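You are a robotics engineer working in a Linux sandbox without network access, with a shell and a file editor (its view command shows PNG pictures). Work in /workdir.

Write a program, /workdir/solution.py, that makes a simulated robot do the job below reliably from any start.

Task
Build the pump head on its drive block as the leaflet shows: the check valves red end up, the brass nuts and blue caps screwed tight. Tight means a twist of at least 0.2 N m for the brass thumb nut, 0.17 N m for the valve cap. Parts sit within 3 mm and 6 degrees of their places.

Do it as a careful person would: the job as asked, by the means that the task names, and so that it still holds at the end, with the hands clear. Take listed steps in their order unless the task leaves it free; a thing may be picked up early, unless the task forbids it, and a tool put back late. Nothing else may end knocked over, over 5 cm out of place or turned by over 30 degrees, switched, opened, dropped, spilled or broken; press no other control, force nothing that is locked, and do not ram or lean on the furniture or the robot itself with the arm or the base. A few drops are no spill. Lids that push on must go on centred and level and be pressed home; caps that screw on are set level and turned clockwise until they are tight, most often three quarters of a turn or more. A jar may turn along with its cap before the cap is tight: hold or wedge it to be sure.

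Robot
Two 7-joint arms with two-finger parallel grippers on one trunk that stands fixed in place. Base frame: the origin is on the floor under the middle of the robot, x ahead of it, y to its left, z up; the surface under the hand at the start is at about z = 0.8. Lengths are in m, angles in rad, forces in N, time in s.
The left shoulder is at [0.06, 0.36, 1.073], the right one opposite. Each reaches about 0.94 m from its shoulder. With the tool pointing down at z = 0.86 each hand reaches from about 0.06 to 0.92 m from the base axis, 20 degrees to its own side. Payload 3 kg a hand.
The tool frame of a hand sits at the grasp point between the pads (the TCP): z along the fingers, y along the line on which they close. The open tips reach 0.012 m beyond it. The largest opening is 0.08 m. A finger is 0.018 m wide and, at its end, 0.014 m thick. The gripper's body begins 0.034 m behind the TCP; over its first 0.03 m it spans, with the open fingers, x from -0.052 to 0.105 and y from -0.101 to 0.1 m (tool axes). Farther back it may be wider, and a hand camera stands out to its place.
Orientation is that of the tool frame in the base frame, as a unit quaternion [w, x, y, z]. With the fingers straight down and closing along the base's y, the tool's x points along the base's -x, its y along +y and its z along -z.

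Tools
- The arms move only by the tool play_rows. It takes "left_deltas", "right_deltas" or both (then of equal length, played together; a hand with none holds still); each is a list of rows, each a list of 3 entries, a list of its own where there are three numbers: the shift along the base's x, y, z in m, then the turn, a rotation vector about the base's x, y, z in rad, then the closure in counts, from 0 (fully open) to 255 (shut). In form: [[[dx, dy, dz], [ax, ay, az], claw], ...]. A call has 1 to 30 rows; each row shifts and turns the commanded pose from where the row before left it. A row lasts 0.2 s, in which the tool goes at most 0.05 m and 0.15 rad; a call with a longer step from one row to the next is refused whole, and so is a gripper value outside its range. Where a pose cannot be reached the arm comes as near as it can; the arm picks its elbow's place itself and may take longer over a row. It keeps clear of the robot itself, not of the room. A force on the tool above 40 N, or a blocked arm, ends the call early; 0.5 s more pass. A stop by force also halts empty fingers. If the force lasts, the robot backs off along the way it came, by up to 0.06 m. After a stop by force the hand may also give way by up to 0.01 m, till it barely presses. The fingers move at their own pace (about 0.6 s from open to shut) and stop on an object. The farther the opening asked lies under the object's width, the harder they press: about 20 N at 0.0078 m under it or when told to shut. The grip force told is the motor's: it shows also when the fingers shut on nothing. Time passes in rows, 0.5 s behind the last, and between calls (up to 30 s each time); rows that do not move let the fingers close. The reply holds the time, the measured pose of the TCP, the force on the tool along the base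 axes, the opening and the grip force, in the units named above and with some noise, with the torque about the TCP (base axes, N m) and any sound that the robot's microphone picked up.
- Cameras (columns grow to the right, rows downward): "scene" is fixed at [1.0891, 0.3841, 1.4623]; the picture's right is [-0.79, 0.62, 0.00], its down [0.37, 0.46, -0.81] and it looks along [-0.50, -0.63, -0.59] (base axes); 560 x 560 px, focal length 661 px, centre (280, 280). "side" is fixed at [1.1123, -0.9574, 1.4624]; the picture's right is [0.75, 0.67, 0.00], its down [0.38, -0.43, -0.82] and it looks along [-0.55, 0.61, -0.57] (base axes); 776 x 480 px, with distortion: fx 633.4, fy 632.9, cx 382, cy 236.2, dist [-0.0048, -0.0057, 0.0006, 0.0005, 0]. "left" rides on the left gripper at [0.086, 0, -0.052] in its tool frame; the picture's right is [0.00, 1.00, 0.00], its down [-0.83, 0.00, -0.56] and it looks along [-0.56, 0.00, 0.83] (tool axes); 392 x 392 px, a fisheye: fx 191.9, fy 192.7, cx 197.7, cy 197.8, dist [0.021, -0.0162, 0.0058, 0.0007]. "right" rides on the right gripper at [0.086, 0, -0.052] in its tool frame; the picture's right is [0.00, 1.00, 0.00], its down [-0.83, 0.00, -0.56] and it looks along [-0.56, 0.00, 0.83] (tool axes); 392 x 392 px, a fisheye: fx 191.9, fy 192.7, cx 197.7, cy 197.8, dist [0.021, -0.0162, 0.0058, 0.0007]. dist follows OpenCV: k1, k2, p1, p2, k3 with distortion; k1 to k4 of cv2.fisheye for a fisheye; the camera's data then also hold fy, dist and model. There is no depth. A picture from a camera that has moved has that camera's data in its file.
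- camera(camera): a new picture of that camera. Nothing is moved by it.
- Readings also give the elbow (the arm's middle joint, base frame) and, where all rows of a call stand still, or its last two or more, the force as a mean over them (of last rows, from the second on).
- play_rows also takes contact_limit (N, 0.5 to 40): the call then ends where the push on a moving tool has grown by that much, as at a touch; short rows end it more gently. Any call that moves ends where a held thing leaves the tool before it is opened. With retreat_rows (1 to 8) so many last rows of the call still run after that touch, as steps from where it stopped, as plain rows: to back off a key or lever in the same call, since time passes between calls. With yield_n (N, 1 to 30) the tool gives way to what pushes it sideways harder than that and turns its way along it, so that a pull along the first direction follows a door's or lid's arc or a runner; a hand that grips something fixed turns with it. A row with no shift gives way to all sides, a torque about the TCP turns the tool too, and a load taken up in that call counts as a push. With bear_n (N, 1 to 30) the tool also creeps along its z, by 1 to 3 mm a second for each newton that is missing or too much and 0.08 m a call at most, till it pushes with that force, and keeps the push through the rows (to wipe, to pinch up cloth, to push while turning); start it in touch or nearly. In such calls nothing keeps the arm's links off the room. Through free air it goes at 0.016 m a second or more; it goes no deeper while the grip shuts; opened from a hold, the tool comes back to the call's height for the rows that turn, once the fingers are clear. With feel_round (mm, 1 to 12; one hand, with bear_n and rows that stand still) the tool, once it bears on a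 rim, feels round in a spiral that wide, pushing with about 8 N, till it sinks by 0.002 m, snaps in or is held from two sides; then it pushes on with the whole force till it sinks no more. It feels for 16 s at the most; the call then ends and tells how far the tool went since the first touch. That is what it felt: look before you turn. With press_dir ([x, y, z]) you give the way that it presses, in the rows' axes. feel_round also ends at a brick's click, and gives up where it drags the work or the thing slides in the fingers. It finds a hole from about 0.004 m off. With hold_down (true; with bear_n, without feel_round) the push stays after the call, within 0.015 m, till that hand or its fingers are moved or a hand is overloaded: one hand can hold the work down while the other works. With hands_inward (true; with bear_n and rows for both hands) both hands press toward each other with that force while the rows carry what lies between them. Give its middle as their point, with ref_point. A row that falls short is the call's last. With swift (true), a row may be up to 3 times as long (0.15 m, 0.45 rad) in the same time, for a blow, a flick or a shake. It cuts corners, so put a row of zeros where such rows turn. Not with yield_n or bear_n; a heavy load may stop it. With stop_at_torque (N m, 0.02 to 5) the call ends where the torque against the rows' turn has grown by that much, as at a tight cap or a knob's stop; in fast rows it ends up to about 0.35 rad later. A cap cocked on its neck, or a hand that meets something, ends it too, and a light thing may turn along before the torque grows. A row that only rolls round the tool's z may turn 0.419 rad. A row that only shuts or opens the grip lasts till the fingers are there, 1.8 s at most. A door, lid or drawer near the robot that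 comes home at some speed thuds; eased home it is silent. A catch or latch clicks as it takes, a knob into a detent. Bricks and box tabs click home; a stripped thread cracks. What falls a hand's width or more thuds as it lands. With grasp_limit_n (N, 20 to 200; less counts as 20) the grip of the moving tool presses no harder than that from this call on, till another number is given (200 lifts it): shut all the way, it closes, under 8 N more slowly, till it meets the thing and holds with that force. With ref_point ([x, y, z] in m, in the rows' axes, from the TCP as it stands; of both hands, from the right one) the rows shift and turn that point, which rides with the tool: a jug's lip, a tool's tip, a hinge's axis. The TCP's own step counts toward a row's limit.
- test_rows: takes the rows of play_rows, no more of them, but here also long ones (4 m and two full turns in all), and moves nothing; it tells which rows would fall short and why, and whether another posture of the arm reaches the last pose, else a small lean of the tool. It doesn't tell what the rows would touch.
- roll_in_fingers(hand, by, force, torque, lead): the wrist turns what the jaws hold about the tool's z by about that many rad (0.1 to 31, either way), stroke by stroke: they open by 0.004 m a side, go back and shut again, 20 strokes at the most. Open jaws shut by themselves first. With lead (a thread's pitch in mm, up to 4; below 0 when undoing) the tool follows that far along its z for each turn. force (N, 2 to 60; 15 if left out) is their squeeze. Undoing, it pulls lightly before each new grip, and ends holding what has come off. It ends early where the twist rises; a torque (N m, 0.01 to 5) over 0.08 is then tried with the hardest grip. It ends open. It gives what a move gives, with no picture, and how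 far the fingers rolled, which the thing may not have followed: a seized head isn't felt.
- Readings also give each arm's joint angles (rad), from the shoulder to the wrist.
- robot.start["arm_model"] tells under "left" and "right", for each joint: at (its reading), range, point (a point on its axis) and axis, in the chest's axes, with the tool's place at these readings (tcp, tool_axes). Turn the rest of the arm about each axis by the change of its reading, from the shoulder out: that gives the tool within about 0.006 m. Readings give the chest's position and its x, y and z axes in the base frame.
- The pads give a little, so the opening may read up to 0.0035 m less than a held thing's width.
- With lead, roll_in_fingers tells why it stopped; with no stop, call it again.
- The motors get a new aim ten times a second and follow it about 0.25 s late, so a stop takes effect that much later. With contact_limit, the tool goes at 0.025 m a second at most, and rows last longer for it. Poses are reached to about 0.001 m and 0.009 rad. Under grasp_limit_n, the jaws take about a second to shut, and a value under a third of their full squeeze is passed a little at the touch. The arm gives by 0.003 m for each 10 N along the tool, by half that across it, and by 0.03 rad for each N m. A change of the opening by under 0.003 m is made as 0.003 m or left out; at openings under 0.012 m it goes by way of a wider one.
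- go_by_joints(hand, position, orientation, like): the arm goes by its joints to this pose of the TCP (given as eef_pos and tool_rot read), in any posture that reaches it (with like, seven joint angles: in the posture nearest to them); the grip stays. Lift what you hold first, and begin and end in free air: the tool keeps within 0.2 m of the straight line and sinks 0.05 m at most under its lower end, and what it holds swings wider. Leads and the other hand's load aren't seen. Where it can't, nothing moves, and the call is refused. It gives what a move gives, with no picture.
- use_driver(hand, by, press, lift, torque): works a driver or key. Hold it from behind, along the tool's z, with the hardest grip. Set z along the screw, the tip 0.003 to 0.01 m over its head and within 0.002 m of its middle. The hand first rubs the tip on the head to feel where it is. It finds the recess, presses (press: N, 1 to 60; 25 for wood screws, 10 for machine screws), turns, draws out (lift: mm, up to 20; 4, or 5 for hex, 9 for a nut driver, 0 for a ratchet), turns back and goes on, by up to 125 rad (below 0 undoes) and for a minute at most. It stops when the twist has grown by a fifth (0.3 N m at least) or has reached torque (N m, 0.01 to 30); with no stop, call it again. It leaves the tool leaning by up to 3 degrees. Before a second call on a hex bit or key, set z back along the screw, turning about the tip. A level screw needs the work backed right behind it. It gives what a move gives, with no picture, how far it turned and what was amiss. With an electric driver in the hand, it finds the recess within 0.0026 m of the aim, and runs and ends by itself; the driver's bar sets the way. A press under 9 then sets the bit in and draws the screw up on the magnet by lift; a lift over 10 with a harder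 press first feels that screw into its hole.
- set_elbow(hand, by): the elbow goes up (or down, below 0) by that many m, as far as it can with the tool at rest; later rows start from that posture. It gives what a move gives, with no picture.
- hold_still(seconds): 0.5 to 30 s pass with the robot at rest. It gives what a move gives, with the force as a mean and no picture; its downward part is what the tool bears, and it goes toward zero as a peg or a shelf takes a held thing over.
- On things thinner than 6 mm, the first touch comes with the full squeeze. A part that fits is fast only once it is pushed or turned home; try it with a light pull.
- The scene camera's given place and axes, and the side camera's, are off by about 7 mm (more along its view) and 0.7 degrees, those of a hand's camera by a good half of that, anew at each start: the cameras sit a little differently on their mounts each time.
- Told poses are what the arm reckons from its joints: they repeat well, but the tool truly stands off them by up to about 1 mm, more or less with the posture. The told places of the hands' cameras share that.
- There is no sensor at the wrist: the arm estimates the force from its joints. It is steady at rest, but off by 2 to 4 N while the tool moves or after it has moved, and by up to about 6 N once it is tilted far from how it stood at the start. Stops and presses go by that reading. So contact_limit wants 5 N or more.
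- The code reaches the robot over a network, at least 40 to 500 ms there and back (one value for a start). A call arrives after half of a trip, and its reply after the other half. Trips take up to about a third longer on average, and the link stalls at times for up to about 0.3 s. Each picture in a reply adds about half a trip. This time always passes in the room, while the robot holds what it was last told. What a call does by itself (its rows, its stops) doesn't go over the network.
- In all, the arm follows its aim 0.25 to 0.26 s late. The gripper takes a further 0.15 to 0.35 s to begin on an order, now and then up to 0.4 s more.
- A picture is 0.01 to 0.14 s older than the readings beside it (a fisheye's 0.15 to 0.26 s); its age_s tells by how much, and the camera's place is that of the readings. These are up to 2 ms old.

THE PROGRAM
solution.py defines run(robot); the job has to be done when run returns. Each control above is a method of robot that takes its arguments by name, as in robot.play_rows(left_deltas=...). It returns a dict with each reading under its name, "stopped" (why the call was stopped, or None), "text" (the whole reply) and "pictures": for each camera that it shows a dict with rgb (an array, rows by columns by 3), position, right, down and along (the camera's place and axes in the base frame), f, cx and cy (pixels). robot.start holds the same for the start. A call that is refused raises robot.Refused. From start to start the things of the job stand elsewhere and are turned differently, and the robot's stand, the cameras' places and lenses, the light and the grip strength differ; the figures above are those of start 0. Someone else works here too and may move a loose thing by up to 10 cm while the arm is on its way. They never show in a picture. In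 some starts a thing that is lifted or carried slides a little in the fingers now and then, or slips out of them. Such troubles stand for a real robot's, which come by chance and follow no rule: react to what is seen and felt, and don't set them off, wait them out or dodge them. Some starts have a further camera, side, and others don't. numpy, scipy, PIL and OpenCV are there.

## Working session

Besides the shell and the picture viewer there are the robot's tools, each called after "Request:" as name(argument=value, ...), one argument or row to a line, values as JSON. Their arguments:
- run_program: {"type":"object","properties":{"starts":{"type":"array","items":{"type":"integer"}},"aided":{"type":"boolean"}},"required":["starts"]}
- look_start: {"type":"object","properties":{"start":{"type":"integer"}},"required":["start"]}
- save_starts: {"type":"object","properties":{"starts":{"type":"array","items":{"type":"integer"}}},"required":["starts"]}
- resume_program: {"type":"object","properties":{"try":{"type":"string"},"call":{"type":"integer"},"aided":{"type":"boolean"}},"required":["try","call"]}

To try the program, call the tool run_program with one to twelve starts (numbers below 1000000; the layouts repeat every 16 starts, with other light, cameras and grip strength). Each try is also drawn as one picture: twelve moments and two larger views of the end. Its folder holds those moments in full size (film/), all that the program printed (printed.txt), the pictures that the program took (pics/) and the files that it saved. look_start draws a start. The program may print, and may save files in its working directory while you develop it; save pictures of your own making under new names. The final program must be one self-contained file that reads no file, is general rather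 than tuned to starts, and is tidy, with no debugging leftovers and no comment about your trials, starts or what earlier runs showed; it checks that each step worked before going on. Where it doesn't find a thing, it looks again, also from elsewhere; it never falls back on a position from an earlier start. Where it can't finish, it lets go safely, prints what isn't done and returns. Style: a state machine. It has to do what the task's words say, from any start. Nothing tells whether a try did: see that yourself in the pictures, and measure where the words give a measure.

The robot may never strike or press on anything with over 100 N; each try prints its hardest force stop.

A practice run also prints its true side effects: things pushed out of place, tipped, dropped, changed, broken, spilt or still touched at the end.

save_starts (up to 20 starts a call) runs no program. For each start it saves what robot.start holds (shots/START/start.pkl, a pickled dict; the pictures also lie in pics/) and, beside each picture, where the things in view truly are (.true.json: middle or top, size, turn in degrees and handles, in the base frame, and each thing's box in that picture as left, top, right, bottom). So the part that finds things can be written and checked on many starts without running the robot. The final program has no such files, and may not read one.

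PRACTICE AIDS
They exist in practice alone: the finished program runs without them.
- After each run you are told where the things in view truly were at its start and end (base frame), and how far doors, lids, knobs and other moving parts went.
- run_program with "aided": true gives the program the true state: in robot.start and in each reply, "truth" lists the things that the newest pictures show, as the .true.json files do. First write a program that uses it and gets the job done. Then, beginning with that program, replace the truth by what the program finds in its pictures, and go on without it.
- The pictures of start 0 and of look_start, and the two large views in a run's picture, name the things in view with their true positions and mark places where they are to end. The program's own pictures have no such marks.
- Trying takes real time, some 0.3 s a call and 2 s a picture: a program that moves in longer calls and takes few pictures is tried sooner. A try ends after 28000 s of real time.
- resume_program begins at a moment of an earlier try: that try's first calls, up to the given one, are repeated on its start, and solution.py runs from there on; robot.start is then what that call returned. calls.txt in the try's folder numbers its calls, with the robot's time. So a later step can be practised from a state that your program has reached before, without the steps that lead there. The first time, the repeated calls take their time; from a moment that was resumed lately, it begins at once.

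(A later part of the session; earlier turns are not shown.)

```bash
cd /workdir && sed -n 900,1380p solution.py
```

```text
    """The things that have been found, with their poses."""

    def __init__(self):
        self.things = []
        self.astray = set()  # the kinds of which one has been lost from sight
        self.illusions = []  # finds that did not bear a closer look, with what that made of them
        self.least = SEEN  # the rating from which a fallen part counts as seen

    def all_of(self, shape):
        return [thing for thing in self.things if thing.shape is shape]

    @property
    def block(self):
        return self.all_of(BLOCK)[0]

    @property
    def leaflet(self):
        return self.all_of(LEAFLET)[0]

    def missing(self):
        return [shape for shape in STOCK if len(self.all_of(shape)) < STOCK[shape]]

    def others(self, *things):
        return [thing for thing in self.things if thing not in things and not thing.held]

    def forget(self, thing):
        self.things.remove(thing)
        self.astray.add(thing.shape)

    def dismiss(self, thing):
        """Takes a fallen part for an illusion, till all else has been tried."""
        if thing.shape in self.astray and thing.tilt > 0.05:
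            self.forget(thing)
            self.illusions.append(Find(FAINT, thing))

    def cloud(self, *but):
        return np.vstack([NOTHING] + [thing.cloud() for thing in self.others(*but)])

    def move(self, thing, pose):
        """Notes a new pose.  The fitted parts go along with the block."""
        for part in self.things:
            if part.fitted and thing.shape is BLOCK:
                part.pose = pose @ inverse(thing.pose) @ part.pose
        thing.pose = pose

    def measure(self, thing, views, spread=CLOSE_UP):
        """Refines a thing's pose.  Tells whether the views show it there."""
        shifts = [0 * UP] + [0.004 * way for way in heading(np.arange(6)) if spread[0] > 0.002]
        merit, found = ranked(try_guess(thing.shape, nudged(thing.pose, shift), views, self.others(thing), spread, 5.0)
                              for shift in shifts)[0]
        seen = merit > (FAINT if thing.tilt > 0.05 else SEEN)
        if seen:
            self.move(thing, levelled(found, thing.pose))
        return seen

    def calibrate(self, block, views, spread=FLAT_ON_BENCH):
        """Corrects the cameras' mounts on the block.  Tells whether the views then agree.

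        The fit starts once from the corrections so far, and once afresh.
        """
        mounts = list(dict.fromkeys(view.mount for view in views))
        before = np.array([mount.error for mount in mounts])
        best = SEEN, block.pose, before
        for errors in (before, 0 * before):
            for mount, error in zip(mounts, errors):
                mount.set_error(error)
            trial = Thing(BLOCK, upright(*block.pose[:2, 3], BENCH, yaw_of(block.pose)))
            for reach in (9, 4):
                fit([trial], views, spread, reach, self.others(block), calibrate=True)
            merit = rating(trial, views, self.others(block))
            if merit > best[0]:
                best = merit, trial.pose, [mount.error for mount in mounts]
        merit, pose, errors = best
        for mount, error in zip(mounts, errors):
            mount.set_error(error)
        self.move(block, pose)
        return merit > SEEN

    def find_landmarks(self, views):
        """Finds the block and the leaflet, and roughly calibrates the cameras."""
        self.things = []
        finds = ranked(spot(BLOCK, Chart(views, WORK_AREA), 3, reach=8))
        block = next((thing for _, thing in finds if self.calibrate(thing, views)), None)
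        if block is None:
            raise Trouble("the drive block is not to be seen")
        self.things = [block, find_leaflet(views, WORK_AREA)]

    def follow_block(self, views):
        """Finds the block again, near where it was."""
        block, before = self.block, self.block.pose
        finds = ranked(spot(BLOCK, Chart(views, around(block.middle, 0.25)), 3, reach=6))
        for _, found in finds:
            turned = found.pose[:3, 0] @ before[:3, 0] < 0
            self.move(block, found.pose @ upright(0, 0, 0, math.pi * turned))
            if self.measure(block, views):
                return
        self.move(block, before)

    def check_stock(self, views, area):
        """Follows the block if it has been moved, and forgets loose things that are gone."""
        for thing in self.others(self.leaflet):
            if thing.fitted or not within(area, thing.middle) or not best_views(thing, views, self.others()):
                continue
            if self.measure(thing, views):
                continue
            if thing.shape is BLOCK:
                self.follow_block(views)
            else:
                self.forget(thing)

    def in_pockets(self, shape, views):
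        holder, pockets = POCKETS.get(shape, (None, ()))
        for thing, x in itertools.product(self.all_of(holder), pockets):
            guess = thing.pose @ frame((x, 0, POCKET_FLOOR))
            merit, found = try_guess(shape, guess, views, self.others(), CLOSE_UP)
            yield Find(merit, Thing(shape, levelled(found, guess)))

    def plausible(self, thing):
        """Whether a thing would be free of the others, and at rest on the bench or against them.

        A fitted piston may reach into a bore of a long part.
        """
        others = [other for other in self.others()
                  if norm(other.middle - thing.middle) < other.shape.radius + thing.shape.radius]
        if any(overlap(thing, other) for other in others
               if not (thing.shape in LONG and other.shape is PISTON and other.fitted)):
            return False
        if thing.floor < BENCH + 0.005 and not thing.leans:
            return True
        return any(other.contains(thing.cloud() - 0.002 * UP, 0.003) for other in others)

    def charts_for_falls(self, views, area):
        """Charts of the bench and of the flat tops on it, wherever a falling part can land."""
        yield Chart(views, area, [self.leaflet])
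        for thing in self.others(self.leaflet):
            if thing.tilt < 0.1 and within(area, thing.middle, thing.shape.radius):
                for box in (solid for solid in thing.shape.solids if isinstance(solid, Box)):
                    points = apply(thing.pose, box.cloud())
                    low, high = points.min(0), points.max(0)
                    yield Chart(views, (low[:2] - 0.04, high[:2] + 0.04), [self.leaflet], high[2])

    def fallen(self, shape, views, area):
        """The finds of a part that may have fallen: lying flat, else leaning, else lodged on the block."""
        charts, wanted = list(self.charts_for_falls(views, area)), STOCK[shape] - len(self.all_of(shape))

        def spotted(chart, count, rests, most=None):
            finds = spot(shape, chart, count, rests, admit=self.plausible, most=most)
            return [self.weighed(*find, views) for find in finds]

        finds = [find for chart in charts
                 for find in spotted(chart, STOCK[shape] + 2, [shape.laid(tilt) for tilt in shape.tilts])]
        if sum(merit > SURE for merit, _ in finds) < wanted:
            finds += [find for chart in charts if chart.floor < BENCH + 0.017
                      for find in spotted(chart, 2, shape.leanings())]
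        if shape in LONG and within(area, self.block.middle) and all(merit < SURE for merit, _ in finds):
            finds += spotted(Chart(views, around(self.block.middle, 0.12), [self.leaflet]), 1, shape.proppings(), 80)
        return finds

    def weighed(self, merit, thing, views):
        """A find counts for less where little of it shows, and hardly more than a closer look has made of it."""
        looks = [seen + 0.02 * merit for seen, other in self.illusions
                 if other.shape is thing.shape and overlap(other, thing)]
        return Find(min([merit * exposure(thing, views, [self.leaflet]) ** 0.3, *looks]), thing)

    def take_stock(self, views, area):
        """Looks in the views for what is missing, the larger things first.  Returns all finds, even faint ones."""
        bench, all_finds = Chart(views, area, [self.block, self.leaflet]), []
        for shape in self.missing():
            fell = shape in self.astray and len(shape.tilts) > 1
            finds = (self.fallen(shape, views, area) if fell
                     else spot(shape, bench, STOCK[shape] + 2, admit=self.plausible))
            finds = ranked([*finds, *self.in_pockets(shape, views)])
            for merit, found in finds:
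                known = self.all_of(shape)
                if merit > (self.least if fell else SEEN) and len(known) < STOCK[shape] and not any(
                        overlap(found, thing) for thing in known):
                    found.doubtful = fell
                    self.things.append(found)
            all_finds += finds
        return all_finds


# ---------------------------------------------------------------------------- the arms

FULL_OPENING = 0.08
UPPER_ARM, FOREARM, ELBOW_SET = 0.3266, 0.3928, 0.0825
WRIST_BACK, WRIST_ASIDE = 0.207, 0.088
LINK_RADIUS, ELBOW_RADIUS = 0.058, 0.093
HAND_BOXES = [(np.array(low), np.array(high)) for low, high in (
    ((-0.023, -0.102, -0.055), (0.023, 0.102, -0.034)),  # palm
    ((-0.032, -0.102, -0.155), (0.032, 0.102, -0.055)),  # body
    ((-0.053, -0.019, -0.083), (-0.03, 0.019, -0.045)),  # box at the back
    ((0.068, -0.016, -0.083), (0.106, 0.016, -0.046)),  # camera
    ((0.03, -0.008, -0.1), (0.07, 0.008, -0.068)))]  # camera stalk
CARRY_HEIGHT = BENCH + 0.06
HIGH = BENCH + 0.34
SIDE_LIMIT = 0.76  # how far to either side the arms may go, clear of what stands beside the bench
STIFFNESS = 3300  # N for each m that the arm gives along the tool


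def pose_of(stance):
    """The tool's pose for a stance: x, y, z, the heading of its camera side, lean and roll.

    The fingers lean toward the camera side, about the line on which they close.
    """
    (x, y, z), (ch, cl, cr), (sh, sl, sr) = stance[:3], map(math.cos, stance[3:]), map(math.sin, stance[3:])
    return np.array([[ch * cl, ch * sl * sr + sh * cr, ch * sl * cr - sh * sr, x],
                     [sh * cl, sh * sl * sr - ch * cr, sh * sl * cr + ch * sr, y],
                     [sl, -cl * sr, -cl * cr, z],
                     [0, 0, 0, 1]])


def stance_of(pose):
    yaw, pitch, roll = Rotation.from_matrix(pose[:3, :3]).as_euler("ZYX")
    return np.append(pose[:3, 3], [yaw, -pitch, wrap(roll - math.pi)])


def stance_at(point, yaw, lean=0.0, roll=0.0):
    return np.append(point, [yaw, lean, roll])


def stance_with_eye(eye, yaw, lean):
    return stance_at(eye - apply(pose_of(stance_at((0, 0, 0), yaw, lean)), CAMERA_AT), yaw, lean)


def raised(stance, by):
    return stance + [0, 0, by, 0, 0, 0]


def backed(stance, by):
    """The stance drawn back along the fingers."""
    return np.append(apply(pose_of(stance), (0, 0, -by)), stance[3:])


def between(a, b, shift=0.04, turn=0.14):
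    """Evenly spaced stances from just after a up to b."""
    yaw, lean, roll = np.abs(b - a)[3:]
    count = max(1, math.ceil(norm(b[:3] - a[:3]) / shift), math.ceil(math.hypot(yaw + roll, lean) / turn))
    return [a + (b - a) * (i + 1) / count for i in range(count)]


def stretches(way):
    """A way cut into pieces, in none of which the tool turns far."""
    turned = np.cumsum(norm(np.diff(way, axis=0, prepend=way[:1])[:, 3:]))
    count = max(1, math.ceil(turned[-1] / 1.6))
    pieces = np.split(way, np.searchsorted(turned, np.arange(1, count) * turned[-1] / count) + 1)
    return [list(piece) for piece in pieces]


@functools.lru_cache(maxsize=50)
def hand_corners(opening):
    return np.vstack([grid_of(*zip(low, high)) for low, high in HAND_BOXES + finger_boxes(opening)])


def hand_floor(stance, opening):
    """The height of the hand's lowest point."""
    return apply(pose_of(stance), hand_corners(opening))[:, 2].min()


def box_gap(points, low, high):
    beyond = np.maximum(low - points, points - high)
    return norm(np.maximum(beyond, 0)) + np.minimum(beyond.max(-1), 0)


def line_gap(points, a, b):
    along = np.clip((points - a) @ (b - a) / ((b - a) @ (b - a)), 0, 1)
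    return norm(points - a - along[:, None] * (b - a))


class Arm:
    """One arm: its reach, its room to move, its moves, its grip and its camera."""

    def __init__(self, robot, side, readings):
        self.robot, self.side, self.readings = robot, side, readings
        model = robot.start["arm_model"][side]
        self.shoulder = np.add(robot.start["chest position"], model["point"][0])
        self.outward = math.copysign(1, self.shoulder[1])
        sign = math.copysign(1, np.dot(model["axis"][6], model["tool_axes"][2]))
        self.roll_range = sorted(sign * limit for limit in model["range"][6])
        self.mount = Mount()
        self.aim = self.pose
        self.claw = 0
        self.held, self.hold = None, None

    # Readings

    def reading(self, name):
        return self.readings[f"{self.side}_{name}"]

    @property
    def pose(self):
        turn = Rotation.from_quat(np.roll(self.reading("tool_rot"), -1))
        return frame(self.reading("eef_pos"), turn.as_rotvec())

    @property
    def stance(self):
        return stance_of(self.aim)

    @property
    def opening(self):
        return self.reading("grip_width")

    @property
    def grips(self):
        """Whether the fingers press on something between them."""
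        return self.opening > 0.002 and self.reading("gripper_force") > 5

    @property
    def force(self):
        return np.array(self.reading("force"))

    @property
    def push(self):
        """The force with which the tool bears down."""
        return self.force[2]

    def call(self, control, **arguments):
        reply = getattr(self.robot, control)(**arguments)
        self.readings.update(reply)
        if self.held:
            self.held.pose = self.pose @ self.hold
            if not self.grips:
                raise Trouble(f"the {self.held.shape.name} has left the fingers")
        return reply

    def look(self):
        picture = self.call("camera", camera=self.side)["pictures"][self.side]
        return View(picture, self.mount, self.pose, self.opening, self.held)

    def viewpoint(self, target, cloud, yaw, lean, slant, distance, yaw_cost=0.5):
        """The clear stance nearest to a wish: to see `target` from so far, at such a slant."""
        grid = grid_of(yaw + np.arange(-12, 12) * math.tau / 24, {lean, -0.25, 0.0, 0.3, 0.6},
                       {slant, -0.6, -0.3, 0.0, 0.3, 0.6, 0.9}, distance * np.array([1, 1.2, 1.5, 1.9, 2.4]))
        off_centre = grid[:, 2] + grid[:, 1] - CAMERA_SLANT
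        grid = grid[(off_centre > -0.68) & (off_centre < 0.35)]
        cost = np.abs(grid - [yaw, lean, slant, distance]) @ [yaw_cost, 1.0, 1.0, 1.5 / distance]
        for yaw, lean, slant, distance in grid[np.argsort(cost)]:
            eye = target + distance * (math.sin(slant) * heading(yaw) + math.cos(slant) * UP)
            if norm(eye - self.shoulder) < 1.0:
                stance = stance_with_eye(eye, yaw, lean)
                if self.can_take(stance, cloud, 0.085):
                    return stance
        return None

    # Reach and room

    def posture(self, pose):
        """Wrist, elbow, stretch to spare and the wrist's angle to spare, with the elbow up."""
        axis = pose[:3, 2]
        hub = pose[:3, 3] - WRIST_BACK * axis
        inward = back = unit(self.shoulder - hub)
        for _ in range(3):
            aside = back + 0.6 * inward
            aside = unit(aside - (aside @ axis) * axis)
            wrist = hub + WRIST_ASIDE * aside
            span = math.dist(wrist, self.shoulder)
            ahead = (wrist - self.shoulder) / span
            above = unit(UP - ahead[2] * ahead)
            out = (span ** 2 + UPPER_ARM ** 2 - FOREARM ** 2) / (2 * span)
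            elbow = self.shoulder + out * ahead + math.sqrt(max(UPPER_ARM ** 2 - out ** 2, 0)) * above
            back = unit(elbow + ELBOW_SET * above - wrist)
        low, high = self.roll_range
        roll = math.atan2(-aside @ pose[:3, 1], aside @ pose[:3, 0])
        under = unit(back[2] * back - UP)
        bend = axis @ under + 0.7 * (axis @ np.cross(back, under)) ** 2  # below 0 the wrist would flip
        crowding = math.dist(wrist[:2], self.shoulder[:2] * [1, -1]) - 0.21  # by the other shoulder
        return (wrist, elbow, min(UPPER_ARM + FOREARM - span, span - 0.24, crowding),
                min((high - low) / 2 - abs(wrap(roll - (high + low) / 2)), bend + 0.24))

    def easy_yaw(self, point):
        """The heading of the camera side with which the wrist is in the middle of its range."""
        return bearing(point, self.shoulder) - sum(self.roll_range) / 2

    def turn_to(self, yaw):
        """How far the upright tool has to turn to a heading, the way round that the wrist allows."""
        easy = self.easy_yaw(self.stance[:3])
        return wrap(yaw - easy) - wrap(self.stance[3] - easy)

    def spare_reach(self, stance):
        """How much farther the arm could stretch here; below 0 where it can't take the stance."""
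        _, _, stretch, angle = self.posture(pose_of(stance))
        return stretch if angle > 0.12 else -1.0

    def room(self, stance, cloud, opening, load=True):
        """The least gap from the arm (and its load) to a cloud of points; below 0 past the side limit."""
        pose = pose_of(stance)
        low, high = np.array(HAND_BOXES + finger_boxes(opening)).transpose(1, 0, 2)
        local = (cloud - pose[:3, 3]) @ pose[:3, :3]
        local = local[box_gap(local, low.min(0), high.max(0)) < (0.07 if self.held else 0.02)]
        gaps = [box_gap(local[:, None], low, high).min(initial=0.02)]
        if self.held and load:
            shape, inside = self.held.shape, apply(inverse(self.hold), local)
            gaps.append(box_gap(inside, shape.low, shape.high).min(initial=0.03) - 0.01)
        wrist, elbow, _, _ = self.posture(pose)
        cheek = wrist - self.outward * 0.09 * unit(np.cross(pose[:3, 2], wrist - pose[:3, 3]))
        across = 0.05 * unit(np.cross(UP, elbow - self.shoulder))
        limbs = [(*apply(pose, [(0, 0, -0.15), (0, 0, -0.24)]), LINK_RADIUS), (wrist, cheek, LINK_RADIUS),
                 (cheek, elbow, LINK_RADIUS), ((wrist + elbow) / 2, elbow, LINK_RADIUS),
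                 (elbow - across, elbow + across, ELBOW_RADIUS), (self.shoulder + 0.12 * UP, elbow, ELBOW_RADIUS)]
        widest = np.abs(apply(pose, hand_corners(opening))[:, 1]).max()
        if max(widest, *(abs(end[1]) + radius for _, end, radius in limbs)) > SIDE_LIMIT:
            return -1.0
        tall = cloud[cloud[:, 2] > min(wrist[2], pose[2, 3] - 0.15 * pose[2, 2]) - 0.1]
        return min(gaps + [line_gap(tall, a, b).min(initial=1.0) - radius for a, b, radius in limbs])

    def is_clear(self, stance, cloud, gap, over_bench=0.011):
        return (hand_floor(stance, self.opening) > BENCH + over_bench
                and self.room(stance, cloud, self.opening) > gap)

    def can_take(self, stance, cloud, over_bench=0.012):
        return self.spare_reach(stance) > 0.004 and self.is_clear(stance, cloud, 0.012, over_bench)

    def holding(self, part, hold, width):
        """A stand-in for this arm with a part in its fingers, to plan with."""
        arm = copy.copy(self)
        arm.readings = {**self.readings, f"{self.side}_grip_width": width}
        arm.held, arm.hold = part, hold
        return arm

    def lowest_point(self, stance):
        """The height of the finger tips, or of the load's underside."""
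        tips = stance[2] - 0.015
        if not self.held:
            return tips
        return min(tips, apply(pose_of(stance) @ self.hold, self.held.shape.cloud)[:, 2].min())

    # Moves

    def rows(self, stances):
        poses = [self.aim] + [pose_of(stance) for stance in stances]
        return {f"{self.side}_deltas": [
            [(b[:3, 3] - a[:3, 3]).tolist(), turn_between(a, b).tolist(), self.claw]
            for a, b in zip(poses, poses[1:])]}

    def play(self, stances, **options):
        """Plays rows through the stances.  Returns why the robot stopped early, or None."""
        for first in range(0, len(stances), 30):
            batch = stances[first:first + 30]
            reply = self.call("play_rows", **self.rows(batch), **options)
            if reply["stopped"] or "out of reach" in reply["text"]:
                self.aim = self.pose
                return reply["stopped"] or "out of reach"
            self.aim = pose_of(batch[-1])
        return None

    def glide(self, stances):
        """Goes through stances in free air, and comes to rest at the last."""
        for _ in range(3):
            stop = self.play(stances + stances[-1:] * 2)
            if stop:
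                raise Trouble(f"the {self.side} arm did not get through ({stop})")
            if norm(self.pose[:3, 3] - stances[-1][:3]) < 0.002:
                return
            self.aim = self.pose
            stances = self.line_to(stances[-1])
        raise Trouble(f"the {self.side} arm fell short")

    def line_to(self, goal, step=0.02):
        start = self.stance
        return between(start, np.append(goal[:3], start[3:] + wrap(goal[3:] - start[3:])), step)

    def lifted(self, stance, height):
        """The stance raised to carry its load over the bench, and on to a height if in reach."""
        stance = raised(stance, max(0.0, CARRY_HEIGHT - self.lowest_point(stance)))
        while stance[2] < height and self.spare_reach(raised(stance, 0.01)) > 0.002:
            stance = raised(stance, 0.01)
        return stance

    def routes(self, start, goal, straight):
        """Ways to a goal, the plainest first: up, across (`straight`, or by a further point too) and down."""
        turn = wrap(goal[3] - start[3])
        middle = (start[:2] + goal[:2]) / 2
        inward = unit(self.shoulder[:2] - middle)
        detours = [middle + inward * a + inward[::-1] * [b, -b] for a, b in (
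            (0, 0), (0.1, 0), (-0.1, 0), (0.1, 0.15), (0.1, -0.15), (-0.15, 0.15), (-0.15, -0.15))]
        for height in BENCH + np.array([0, 0.1, 0.13, 0.16, 0.2, 0.25, 0.3, 0.35, 0.4]):
            ends = [(self.lifted(start, height), self.lifted(end, height), end) for end in (
                goal + [0, 0, 0, start[3] + by - goal[3], 0, 0]
                for by in (turn, turn - math.copysign(math.tau, turn)))]
            yield from ends
            if height > BENCH + 0.15 and not straight:
```

```bash
cd /workdir && sed -n 1380,1830p solution.py
```

```text
            if height > BENCH + 0.15 and not straight:
                for (first, last, end), detour, share in itertools.product(ends, detours, (1, 0, 0.5)):
                    turned = (first + share * (last - first))[3:]
                    yield first, np.concatenate([detour, [height], turned]), last, end

    def clear_ways(self, start, goal, cloud, straight=False):
        """The routes to a goal that are within reach and clear of the cloud, row by row."""
        for first, *further, end in self.routes(start, goal, straight):
            legs = zip([first] + further, further)
            across = [first] + [s for a, b in legs for s in between(a, b, 0.02, 0.1)]
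            upward = between(start, first, 0.02)[1:] + between(across[-1], end, 0.02)
            if (all(self.spare_reach(s) > 0.001 for s in across + upward)
                    and all(self.is_clear(s, cloud, 0.01) for s in across)
                    and all(self.room(s, cloud, self.opening, False) > 0 for s in upward)):
                corners, way = [start, first] + further + [end], []
                for a, b in zip(corners, corners[1:]):
                    if norm(b - a) > 1e-4:
                        brisk = norm((b - a)[:2]) > 1e-4 and not self.held
                        way += between(a, b, 0.04 if brisk else 0.024) + [b]
                yield way or [end]

    def go_toward(self, goal, cloud, even_if_wound=False):
        """Follows a clear way to a stance, till the shoulder turns over.  Tells whether there was one."""
        for way in itertools.islice(self.clear_ways(self.stance, goal, cloud), 12):
            if "every row is in reach" in self.robot.test_rows(**self.rows(thinned(np.array(way), 30)))["text"]:
                for stretch in stretches(way):
                    self.glide(stretch)
                    self.lift_elbow()
                    if self.is_wound and not even_if_wound:
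                        break
                return True
        return False

    def try_travel(self, goal, cloud):
        """Goes to a stance by a clear way.  Tells whether there was one."""
        for _ in range(2):
            if self.is_wound:
                self.unwind(cloud)
            if not self.go_toward(goal, cloud):
                return False
            if not self.is_wound:
                return True
        return False

    def lift_elbow(self):
        """Brings the elbow back up where it has swung aside.  The lower it is, the more that matters."""
        highest = self.posture(self.pose)[1][2]
        sag = highest - self.reading("elbow")[2]
        if sag > (0.03 if highest > BENCH + 0.44 else 0.009):
            self.call("set_elbow", hand=self.side, by=float(sag))

    @property
    def is_wound(self):
        """Whether the shoulder has turned over, which keeps the elbow from rising."""
        return abs(self.reading("joint angles")[2]) > 1.6

    def unwind(self, cloud):
        """Turns the shoulder back, high up where the upper arm stands upright."""
        point = self.shoulder + 0.57 * heading(-0.2 * self.outward) + 0.1 * UP
        rest = stance_at(point, self.easy_yaw(point))
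        for stance in (self.lifted(self.stance, rest[2]), rest):
            self.go_toward(stance, cloud, even_if_wound=True)
        if norm(self.stance[:3] - point) > 0.02:
            raise Trouble(f"the {self.side} arm has no way to unwind")
        first, _, third, *others = self.reading("joint angles")
        self.call("go_by_joints", hand=self.side, position=self.reading("eef_pos"),
                  orientation=self.reading("tool_rot"), like=[first + third, 0.0, 0.0, *others])
        self.aim = self.pose

    def travel(self, goal, cloud):
        if not self.try_travel(goal, cloud):
            raise Trouble(f"the {self.side} arm has no clear way")

    def settle(self, goal):
        """Trims the pose in free air.  The arm ignores tiny steps, so each goes by a small hop."""
        target = pose_of(goal)
        self.play(self.line_to(goal))
        for _ in range(3):
            miss, twist = self.pose[:3, 3] - goal[:3], turn_between(target, self.pose)
            if norm(miss * [1, 1, 0.4]) < 0.0005 and norm(twist * [0.5, 0.5, 1]) < 0.004:
                return
            self.aim = nudged(target, 0.7 * miss, 0.7 * twist)
            self.play([goal + [0, 0, 0.003, 0.02, 0, 0], goal])

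    def feel_toward(self, goal, step=0.004, limit=7):
        """Goes straight to a stance close by, till it touches.  Returns how far it fell short."""
        short = norm(self.pose[:3, 3] - goal[:3])
        for attempt in range(4):
            stop = self.play(self.line_to(goal, step), contact_limit=limit)
            before, short = short, norm(self.pose[:3, 3] - goal[:3])
            if not stop or short < 0.0015 or (attempt and short > before - 0.001):
                break
            step = 0.002
        return short

    def feel_round(self):
        """Bears down lightly and feels for the hole under the load.  Tells whether it felt one."""
        stop = self.play([self.stance] * 3, bear_n=8, press_dir=[0, 0, -1], feel_round=3)
        self.aim = self.pose if stop else nudged(self.pose, -UP * max(0.0, self.push) / STIFFNESS)
        return "held from two sides" in (stop or "")

    def press(self, force):
        """Goes down step by step till it bears with about that force, giving way to the side."""
        unloaded = self.force
        for _ in range(14):
            missing = min(force - self.push, 12)
            if missing < 2.5:
                return
            aside = 0.6 * (self.force - unloaded)[:2] * (self.push > 5)
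            if self.play([self.stance + np.array([*aside, -missing, 0, 0, 0]) / STIFFNESS]):
                break
        raise Trouble(f"the {self.side} hand could not press as it should")

    def rise(self, by):
        self.glide(between(self.stance, raised(self.stance, by), 0.015))

    def work_free(self):
        """Feels a little way toward the middle of the arm's reach, which lies well over the bench."""
        way = unit(self.shoulder + (0.55, 0, 0.2) - self.stance[:3])
        self.feel_toward(self.stance + [*0.03 * way, 0, 0, 0])

    def roll_by(self, angle, lift=0.0, step=0.35, **options):
        """Turns the upright tool on the spot.  Tells whether a twist stopped it."""
        stop = self.play(between(self.stance, self.stance + [0, 0, lift, angle, 0, 0], turn=step), **options)
        if stop and "torque" not in stop:
            raise Trouble(f"the {self.side} wrist did not get round ({stop})")
        return bool(stop)

    def roll_to(self, goal):
        """Turns the empty hand on the spot and then shifts it a little, to a stance."""
        self.roll_by(self.turn_to(goal[3]))
        if norm(self.pose[:3, 3] - self.aim[:3, 3]) > 0.0012:
            self.aim = self.pose
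        self.play(self.line_to(goal, 0.01))

    def open_to(self, opening):
        self.claw = int(np.clip(round(255 * (1 - opening / FULL_OPENING)), 0, 255))
        self.play([self.stance])

    def shut(self, most_force=200):
        self.claw = 255
        self.play([self.stance], grasp_limit_n=most_force)

    def open_wide(self, cloud):
        """Opens the fingers all the way, at a height where they have the room."""
        if self.claw:
            by = next((by for by in np.arange(0, 0.2, 0.01)
                       if self.room(raised(self.stance, by), cloud, FULL_OPENING) > 0.005), 0.2)
            if by:
                self.rise(by)
            self.open_to(FULL_OPENING)

    def take(self, part, hold):
        self.held, self.hold = part, hold
        part.held, part.pose = True, self.pose @ hold

    def give_up(self):
        """Notes that the load is no longer carried."""
        if self.held:
            self.held.held, self.held = False, None

    def release(self, opening):
        self.give_up()
        self.open_to(opening)


# ---------------------------------------------------------------------------- planning

# How each kind of part is gripped and fitted, in the leaflet's order.  `width` lies between the
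# pads and `grip` is the height of the grasp point over the part's foot.  The finger tips can
# press on it at the height `top`, standing `tips` apart.  `places` lie along the block, on the
# `base` part.  The foot meets the base at the height `entry`, slides in as far as `stop` and
# ends at `seat`; a threaded part gets there along its `pitch`, and has to take a `twist`.
Fitting = namedtuple("Fitting", "shape width grip top tips places base entry stop seat pitch twist",
                     defaults=(0, 0))
BORES, STUDS = (-BORE_X, BORE_X), (-STUD_X, STUD_X)
FITTINGS = (
    Fitting(PISTON, 0.0138, 0.037, 0.066, 0.0, BORES, BLOCK, 0.05, 0.036, 0.026),
    Fitting(PLATE, 0.032, 0.022, 0.018, 0.013, (0,), BLOCK, 0.105, 0.0525, 0.05),
    Fitting(SEAL, 0.0138, 0.0138, 0.0088, 0.008, BORES, PLATE, 0.092, 0.069, 0.068),
    Fitting(HEAD, 0.032, 0.022, 0.028, 0.013, (0,), BLOCK, 0.105, 0.068, 0.068),
    Fitting(NUT, 0.0256, 0.016, 0.017, 0.016, STUDS, BLOCK, 0.105, 0.1018, 0.096, 0.001, 0.2),
    Fitting(VALVE, 0.0098, 0.026, 0.024, 0.0, BORES, HEAD, 0.11, 0.098, 0.096),
    Fitting(CAP, 0.0226, 0.024, 0.026, 0.013, BORES, HEAD, 0.12, 0.1084, 0.104, 0.0015, 0.17),
    Fitting(LINK, 0.063, 0.025, 0.0248, 0.055, (0,), HEAD, 0.13, 0.127, 0.122))
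# From what tilt off a resting pose, and from what height, a part that is let go settles in it.
LEEWAY = {PISTON: (0.16, 0.002), PLATE: (0.9, 0.01), SEAL: (0.6, 0.01), HEAD: (0.6, 0.032),
          NUT: (0.4, 0.008), VALVE: (0.2, 0.003), CAP: (0.35, 0.004), LINK: (0.09, 0.002)}
LEANS = (0.0, 0.2, -0.2, 0.35, -0.35, 0.48, -0.48, -0.53, 0.58, -0.58, 0.7, 0.8, 0.9)
OFF_CENTRE = {PLATE: (0, 0.008, 0.02, 0.035), HEAD: (0, 0.006, 0.012)}  # where else pads may take them
PLATE_EDGES = (-0.011, 0.011)  # held by its upper edge, a plate on its side can be tipped over
MOST_LEAN = 1.42
LEANING = tuple((lean, 0.0) for lean in (*LEANS, 1.15, 1.35))
SLANTS = tuple(itertools.product(LEANS, (0.0, 0.12, -0.12, 0.24, -0.24)))
PLUMB, NEAR_PLUMB = ((0.0, 0.0),), ((0.0, 0.0), (0.2, 0.0), (-0.2, 0.0))
ALL_ROUND = np.arange(24) * math.tau / 24
PLAY = 0.017  # how much wider than a part the fingers open
SNUG_PLAY = 0.007
PAD = 0.007  # how far beyond the grasp point the pads take hold
TIPS = 0.012  # how far the finger tips reach beyond it
SKIM = 0.0018  # how close the hand may come to what a part rests on
PLUG_WIDTH, PORT_WIDTH, ROD_WIDTH = 0.013, 0.0158, 0.005
PINCH_OPENING = 0.05
OUTERMOST = 0.9  # how far to the side the leaflet's middle may be slid
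STROKE = 3.0  # the most that the wrist turns in one go

# How to go about a grasp: the gap to keep from things, how much wider than the part to open, how
# far beside the pads' middle the part may lie, and whether they may close on it at any angle.
Manner = namedtuple("Manner", "gap play offsets skew")
ROOMY = Manner(0.003, PLAY, (0,), False)
SNUG = Manner(0.0008, SNUG_PLAY, (0, 0.003, -0.003, 0.006, -0.006), False)
SKEW = Manner(0.0015, SNUG_PLAY, (0, 0.004, -0.004), True)
Grasp = namedtuple("Grasp", "cost arm stance hold width opening skew")
Spot = namedtuple("Spot", "pose stance")  # where a part comes to rest, and where the hand lets go


def near(cloud, point, distance):
    return cloud[norm(cloud[:, :2] - point[:2]) < distance]


def turns_of(part):
    """The turns about its axis that leave a part looking the same."""
    if abs(part.pose[2, 2]) < 0.99:
        return np.zeros(1)
    return ALL_ROUND if part.shape.is_round else np.array([0, math.pi])


def no_worse(part):
    """The tilts at which a part may be laid down, the most upright first."""
    return [tilt for tilt in (0.0, LYING, OVERTURNED) if tilt < part.tilt + 0.4]


def over_floor(stance, opening, floor=BENCH):
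    """The stance, raised if the hand would otherwise touch the floor."""
    return raised(stance, max(0.0, floor + SKIM - hand_floor(stance, opening)))


def handles(fitting, tilt):
    """Where a part can be gripped squarely: the pads' middle, the line on which they close, and the width."""
    shape, width, level = fitting.shape, fitting.width, fitting.grip - PAD
    lines = heading(ALL_ROUND)
    if shape is LINK:
        yield from (((0, 0, z), line, width) for z in (level, level + 0.004) for line in lines[::12])
        yield from (((x, 0, level), line, PLUG_WIDTH) for x in BORES for line in lines)
        return
    if shape is HEAD and 0.6 < tilt < 2.4:
        yield from (((x, 0, 0.0415), line, PORT_WIDTH) for x in BORES for line in lines[::12])
    length = shape.height if shape.is_round else shape.solids[0].high[2]
    across = [(length - level if tilt > 2.8 else level, width)]
    if shape is PISTON and tilt > 0.6:
        across += [(0.012, width), (0.056, ROD_WIDTH)]
    for x in {sign * x for x in OFF_CENTRE.get(shape, [0]) for sign in BOTH}:
        yield from (((x, 0, z), line, wide) for z, wide in across
                    for line in (lines if shape.is_round else lines[6::12]))
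        yield from (((x, y, length / 2), sign * UP, length)
                    for y in (PLATE_EDGES if shape is PLATE else [0]) for sign in BOTH)


def skew_handles(part):
    """The like for pads that close on a part at any angle, and turn it as they do."""
    for line in heading(ALL_ROUND) @ part.pose[:3, :3]:
        width = np.ptp(part.shape.cloud @ line)
        if width < FULL_OPENING - SNUG_PLAY:
            yield part.shape.middle, line, width


def grasps(arm, part, fitting, slants, manner=ROOMY):
    """The ways in which an arm can reach for a part and grip it, the plainest first.

    Where the pads do not meet the part squarely, they turn it as they close.
    """
    easy, floor, lying = arm.easy_yaw(part.middle), part.floor, abs(part.pose[2, 2]) < 0.8
    offsets = [0] if part.shape in OFF_CENTRE else manner.offsets
    most_slope = 0.45 if part.leans and not part.shape.is_round else 0.132
    options = []
    for point, line, width in skew_handles(part) if manner.skew else handles(fitting, part.tilt):
        line = part.pose[:3, :3] @ line
        if abs(line[2]) < most_slope:
            yaw = math.atan2(line[1], line[0]) + math.pi / 2
            cost = 15 * math.dist(point, (0, 0, fitting.grip - PAD)) + 0.08 * abs(wrap(yaw - easy))
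            for (lean, roll), offset, share in itertools.product(
                    slants, offsets, (0, 0.6) if abs(line[2]) > 0.132 else (0,)):
                roll -= share * line[2]
                options.append((cost + 15 * abs(offset) + max(lean, -1.5 * lean) + 5 * abs(roll + line[2]),
                                tuple(point), tuple(line), offset, yaw, lean, roll, width))
    for cost, point, line, offset, yaw, lean, roll, width in sorted(options):
        point = apply(part.pose, point) + offset * heading(yaw)
        opening = min(width + manner.play, FULL_OPENING)
        stance = over_floor(backed(stance_at(point, yaw, lean, roll), PAD), opening, floor)
        tool = pose_of(stance)
        tips = apply(tool, [(x, 0, TIPS) for x in (-0.009, 0.009)])[:, 2].min()
        if tips < point[2] - 0.002 or (not lying and tips < floor + part.shape.height - 0.004):
            tool = nudged(tool, turn=np.cross(tool[:3, 1], line), about=apply(tool, (0, 0, PAD)))
            yield Grasp(cost, arm, stance, inverse(tool) @ part.pose, width, opening, manner.skew)


def is_free(grasp, cloud, gap):
    """Whether the arm can come down into a grasp, with so much to spare."""
    arm, stance = grasp.arm, grasp.stance
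    if arm.spare_reach(stance) < gap or arm.spare_reach(raised(stance, 0.07)) < gap:
        return False
    cloud = cloud[cloud[:, 2] > hand_floor(stance, grasp.opening) - SKIM + 0.0005]
    return all(arm.room(raised(stance, by), cloud, grasp.opening, False) > gap
               for by in (0, 0.02, 0.04, 0.06))


def tippings(part, tool, tilt, slack):
    """The turns that bring a part to a tilt or, the later ones, short of it by up to the slack.

    A long part that lies upside down can't be rolled over so near the bench; it is stood on its end.
    """
    hinges, whole = [unit(np.cross(UP, part.pose[:3, 2]))], tilt - part.tilt
    if part.tilt > 2.8 and tilt == LYING:
        if not part.shape.is_round:
            return [unit(np.cross(end, UP)) * math.acos(end[2]) for end in np.outer(BOTH, part.pose[:3, 0])]
        hinges = np.outer(BOTH, tool[:3, 1])
    angles = whole - math.copysign(1, whole) * np.linspace(0, 0 if part.is_on_end else min(slack, abs(whole)), 12)
    return [angle * hinge for angle in angles for hinge in hinges]


def way_to_lay(shape, grasp, tilt, care=1.0):
    """How to tip a gripped part and let it go on the bench, for it to settle at a tilt.

    Only the share `care` of the part's leeway is used.  Returns a Spot, or None.
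    """
    tool = pose_of(grasp.stance)
    part = Thing(shape, tool @ grasp.hold)
    if part.tilt - tilt > 2.6:
        return None
    slack, fall = care * np.array(LEEWAY[shape])
    if part.tilt > 2.8 and tilt == LYING and not shape.is_round:
        fall = 0.001
    turns = Rotation.from_rotvec(tippings(part, tool, tilt, slack))
    ups = turns.inv().apply(UP).T
    lowest = (part.cloud() @ ups).min(0)
    drops = lowest + SKIM - (apply(tool, hand_corners(grasp.opening)) @ ups).min(0)
    for best in np.flatnonzero((drops < fall) & (tool[:3, 2] @ ups < -math.cos(MOST_LEAN)))[:1]:
        move = nudged(np.eye(4), turn=turns[best].as_rotvec(), about=part.middle * [1, 1, 0])
        move[2, 3] = BENCH + max(drops[best], 0.0) - lowest[best]
        return Spot(Thing(shape, move @ part.pose).resting(tilt).pose, stance_of(move @ tool))
    return None


def placings(arm, part, hold, cloud, opening, rise, yaw, gap=0.002):
    """The turns about its axis in which a held part can be put at its pose, those near `yaw` first."""
    stances = {turn: stance_of(part.pose @ upright(0, 0, 0, turn) @ inverse(hold)) for turn in turns_of(part)}
    for turn in sorted(stances, key=lambda t: abs(wrap(stances[t][3] - yaw))):
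        way = [raised(stances[turn], by) for by in (0, rise / 3, rise)]
        if (all(arm.spare_reach(stance) > gap for stance in way)
                and all(arm.room(stance, cloud, opening, False) > gap for stance in way)):
            yield turn


def side_gap(shape, pose, cloud):
    """The room around a shape that rests on the bench."""
    into = inverse(upright(*pose[:3, 3], yaw_of(pose)))
    own = apply(into @ pose, shape.cloud)[:, :2]
    return box_gap(apply(into, cloud)[:, :2], own.min(0), own.max(0)).min(initial=1.0)


def free_spots(part, builder, cloud, room):
    """Poses on the bench to which a part can be shifted and turned, in the builder's reach.

    The nearest come first, as far as they have `room` around them.
    """
    spots = grid_of(np.arange(0.44, 0.84, 0.02), np.arange(-0.6, 0.61, 0.02), [part.middle[2]])
    away = norm((spots - builder.shoulder)[:, :2])
    spots = spots[(away > 0.42) & (away < 0.77)]
    gaps = KDTree(cloud[:, :2]).query(spots[:, :2])[0]
    order = np.argsort(norm(spots - part.middle) + 2 * np.maximum(room - gaps, 0))
    count = {1: 12, 2: 6}.get(len(turns_of(part)), 1)
    turns = [(-1) ** k * ((k + 1) // 2) * math.pi / 6 for k in range(count)]
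    for spot in spots[order][gaps[order] > 0.04]:
        for turn in turns:
            pose = nudged(part.pose, spot - part.middle, turn * UP, part.middle)
            if side_gap(part.shape, pose, near(cloud, spot, 0.15)) > 0.025:
                yield pose


def clear_sector(arm, stance, sink, cloud, opening):
    """The headings between which the hand can turn on the spot while it sinks by so much."""
    def clear(yaw):
        turned = stance_at(stance[:3], yaw)
        return all(arm.spare_reach(s) > 0.001 and arm.room(s, cloud, opening, False) > 0.0015
                   for s in (turned, raised(turned, -sink)))

    low, high = ([stance[3], *itertools.takewhile(clear, stance[3] + sign * ALL_ROUND[1:])][-1]
                 for sign in BOTH)
    easy = stance[3] + wrap(arm.easy_yaw(stance[:3]) - stance[3])
    middle = min(max(easy, low + STROKE / 2), high - STROKE / 2)
    return max(low, middle - STROKE / 2), min(high, middle + STROKE / 2)


def tracks(part, toward, cloud):
    """The straight ways on which a part can slide into the open, those toward a point first."""
    cloud = near(cloud[cloud[:, 2] > part.floor + 0.002], part.middle, 0.25)
    options = []
    for length, turn in grid_of((0.09, 0.07, 0.05), wrap(ALL_ROUND)):
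        shifts = np.linspace(0, length, 10)[:, None] * heading(bearing(part.middle, toward) + turn)
        gaps = [side_gap(part.shape, nudged(part.pose, shift), cloud) for shift in shifts]
        if min(gaps) > min(gaps[0] - 0.001, 0.012) and gaps[-1] > 0.012:
            options.append((abs(turn) - 10 * length - 30 * min(gaps[-1], 0.06), shifts))
    return [shifts for _, shifts in sorted(options, key=lambda option: option[0])]


def touching(arm, point, yaw, cloud):
    """The least leaning stance in which the shut finger tips touch a point from above, or None."""
    for lean in np.arange(0.3, 0.91, 0.05):
        stance = stance_at(point + 0.004 * heading(yaw), yaw, lean)
        stance = raised(stance, point[2] - hand_floor(stance, 0.0))
        if (min(arm.spare_reach(raised(stance, by)) for by in (-0.004, 0.06)) > 0.002
                and min(arm.room(raised(stance, by), cloud, 0.0) for by in (0, 0.03)) > 0.003):
            return stance
    return None


def drag_ways(arm, part, cloud):
    """The rows of stances in which the finger tips can draw a part along by its top."""
    body = part.shape.solids[0]
    points = apply(part.pose @ body.place, body.cloud())
    top = np.append(points.mean(0)[:2], points[:, 2].max())
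    yaws = bearing(arm.shoulder, top) + np.array(sorted(wrap(ALL_ROUND), key=abs))
    yaws = [yaw for yaw in yaws if touching(arm, top, yaw, cloud) is not None]
    for shifts, yaw in itertools.product(tracks(part, arm.shoulder, cloud)[:12], yaws):
        way = [touching(arm, top + shift, yaw, cloud) for shift in shifts]
        if all(stance is not None for stance in way):
            yield way[:1] + [stance for a, b in zip(way, way[1:]) for stance in between(a, b, 0.005)]


def leaflet_track(home, offset):
    """The leaflet's pose when slid outward by so much: square to the bench, along its near edge."""
    share = min(1.0, offset / 0.2)
    askew = wrap(2 * yaw_of(home) - math.pi) / 2
    return nudged(home, (-0.05 * share, math.copysign(offset, home[1, 3]), 0), -share * askew * UP)


def leaflet_way(arm, leaflet, home, offset, cloud):
    """The stances in which a hand that pinches the leaflet's inner edge slides it to an offset."""
    sheet = LEAFLET.solids[0]
    inner = -math.copysign(1, home[1, 0] * home[1, 3])
    offsets = np.linspace(abs(leaflet.pose[1, 3] - home[1, 3]), min(offset, OUTERMOST - abs(home[1, 3])), 21)
    poses = [leaflet.pose] + [leaflet_track(home, by) for by in offsets[1:]]
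    for slant, up, flip in grid_of((0.35, 0.5, 0.15), (-0.02, 0.01, -0.05, 0.04, 0.07), (1, -1)):
        fingers, closing = np.array([-inner * math.cos(slant), -math.sin(slant), 0]), flip * inner * UP
        pinch = frame((inner * (sheet.high[0] - 0.008), up, sheet.low[2] / 2))
        pinch[:3, :3] = np.column_stack([np.cross(closing, fingers), closing, fingers])
        way = [stance_of(pose @ sheet.place @ pinch) for pose in poses]
        if all(arm.spare_reach(stance) > 0.004 and arm.room(stance, cloud, PINCH_OPENING) > 0.012
               and hand_floor(stance, PINCH_OPENING) > BENCH + 0.012
               for stance in way + [backed(way[0], 0.05), backed(way[-1], 0.05)]):
            return way
```

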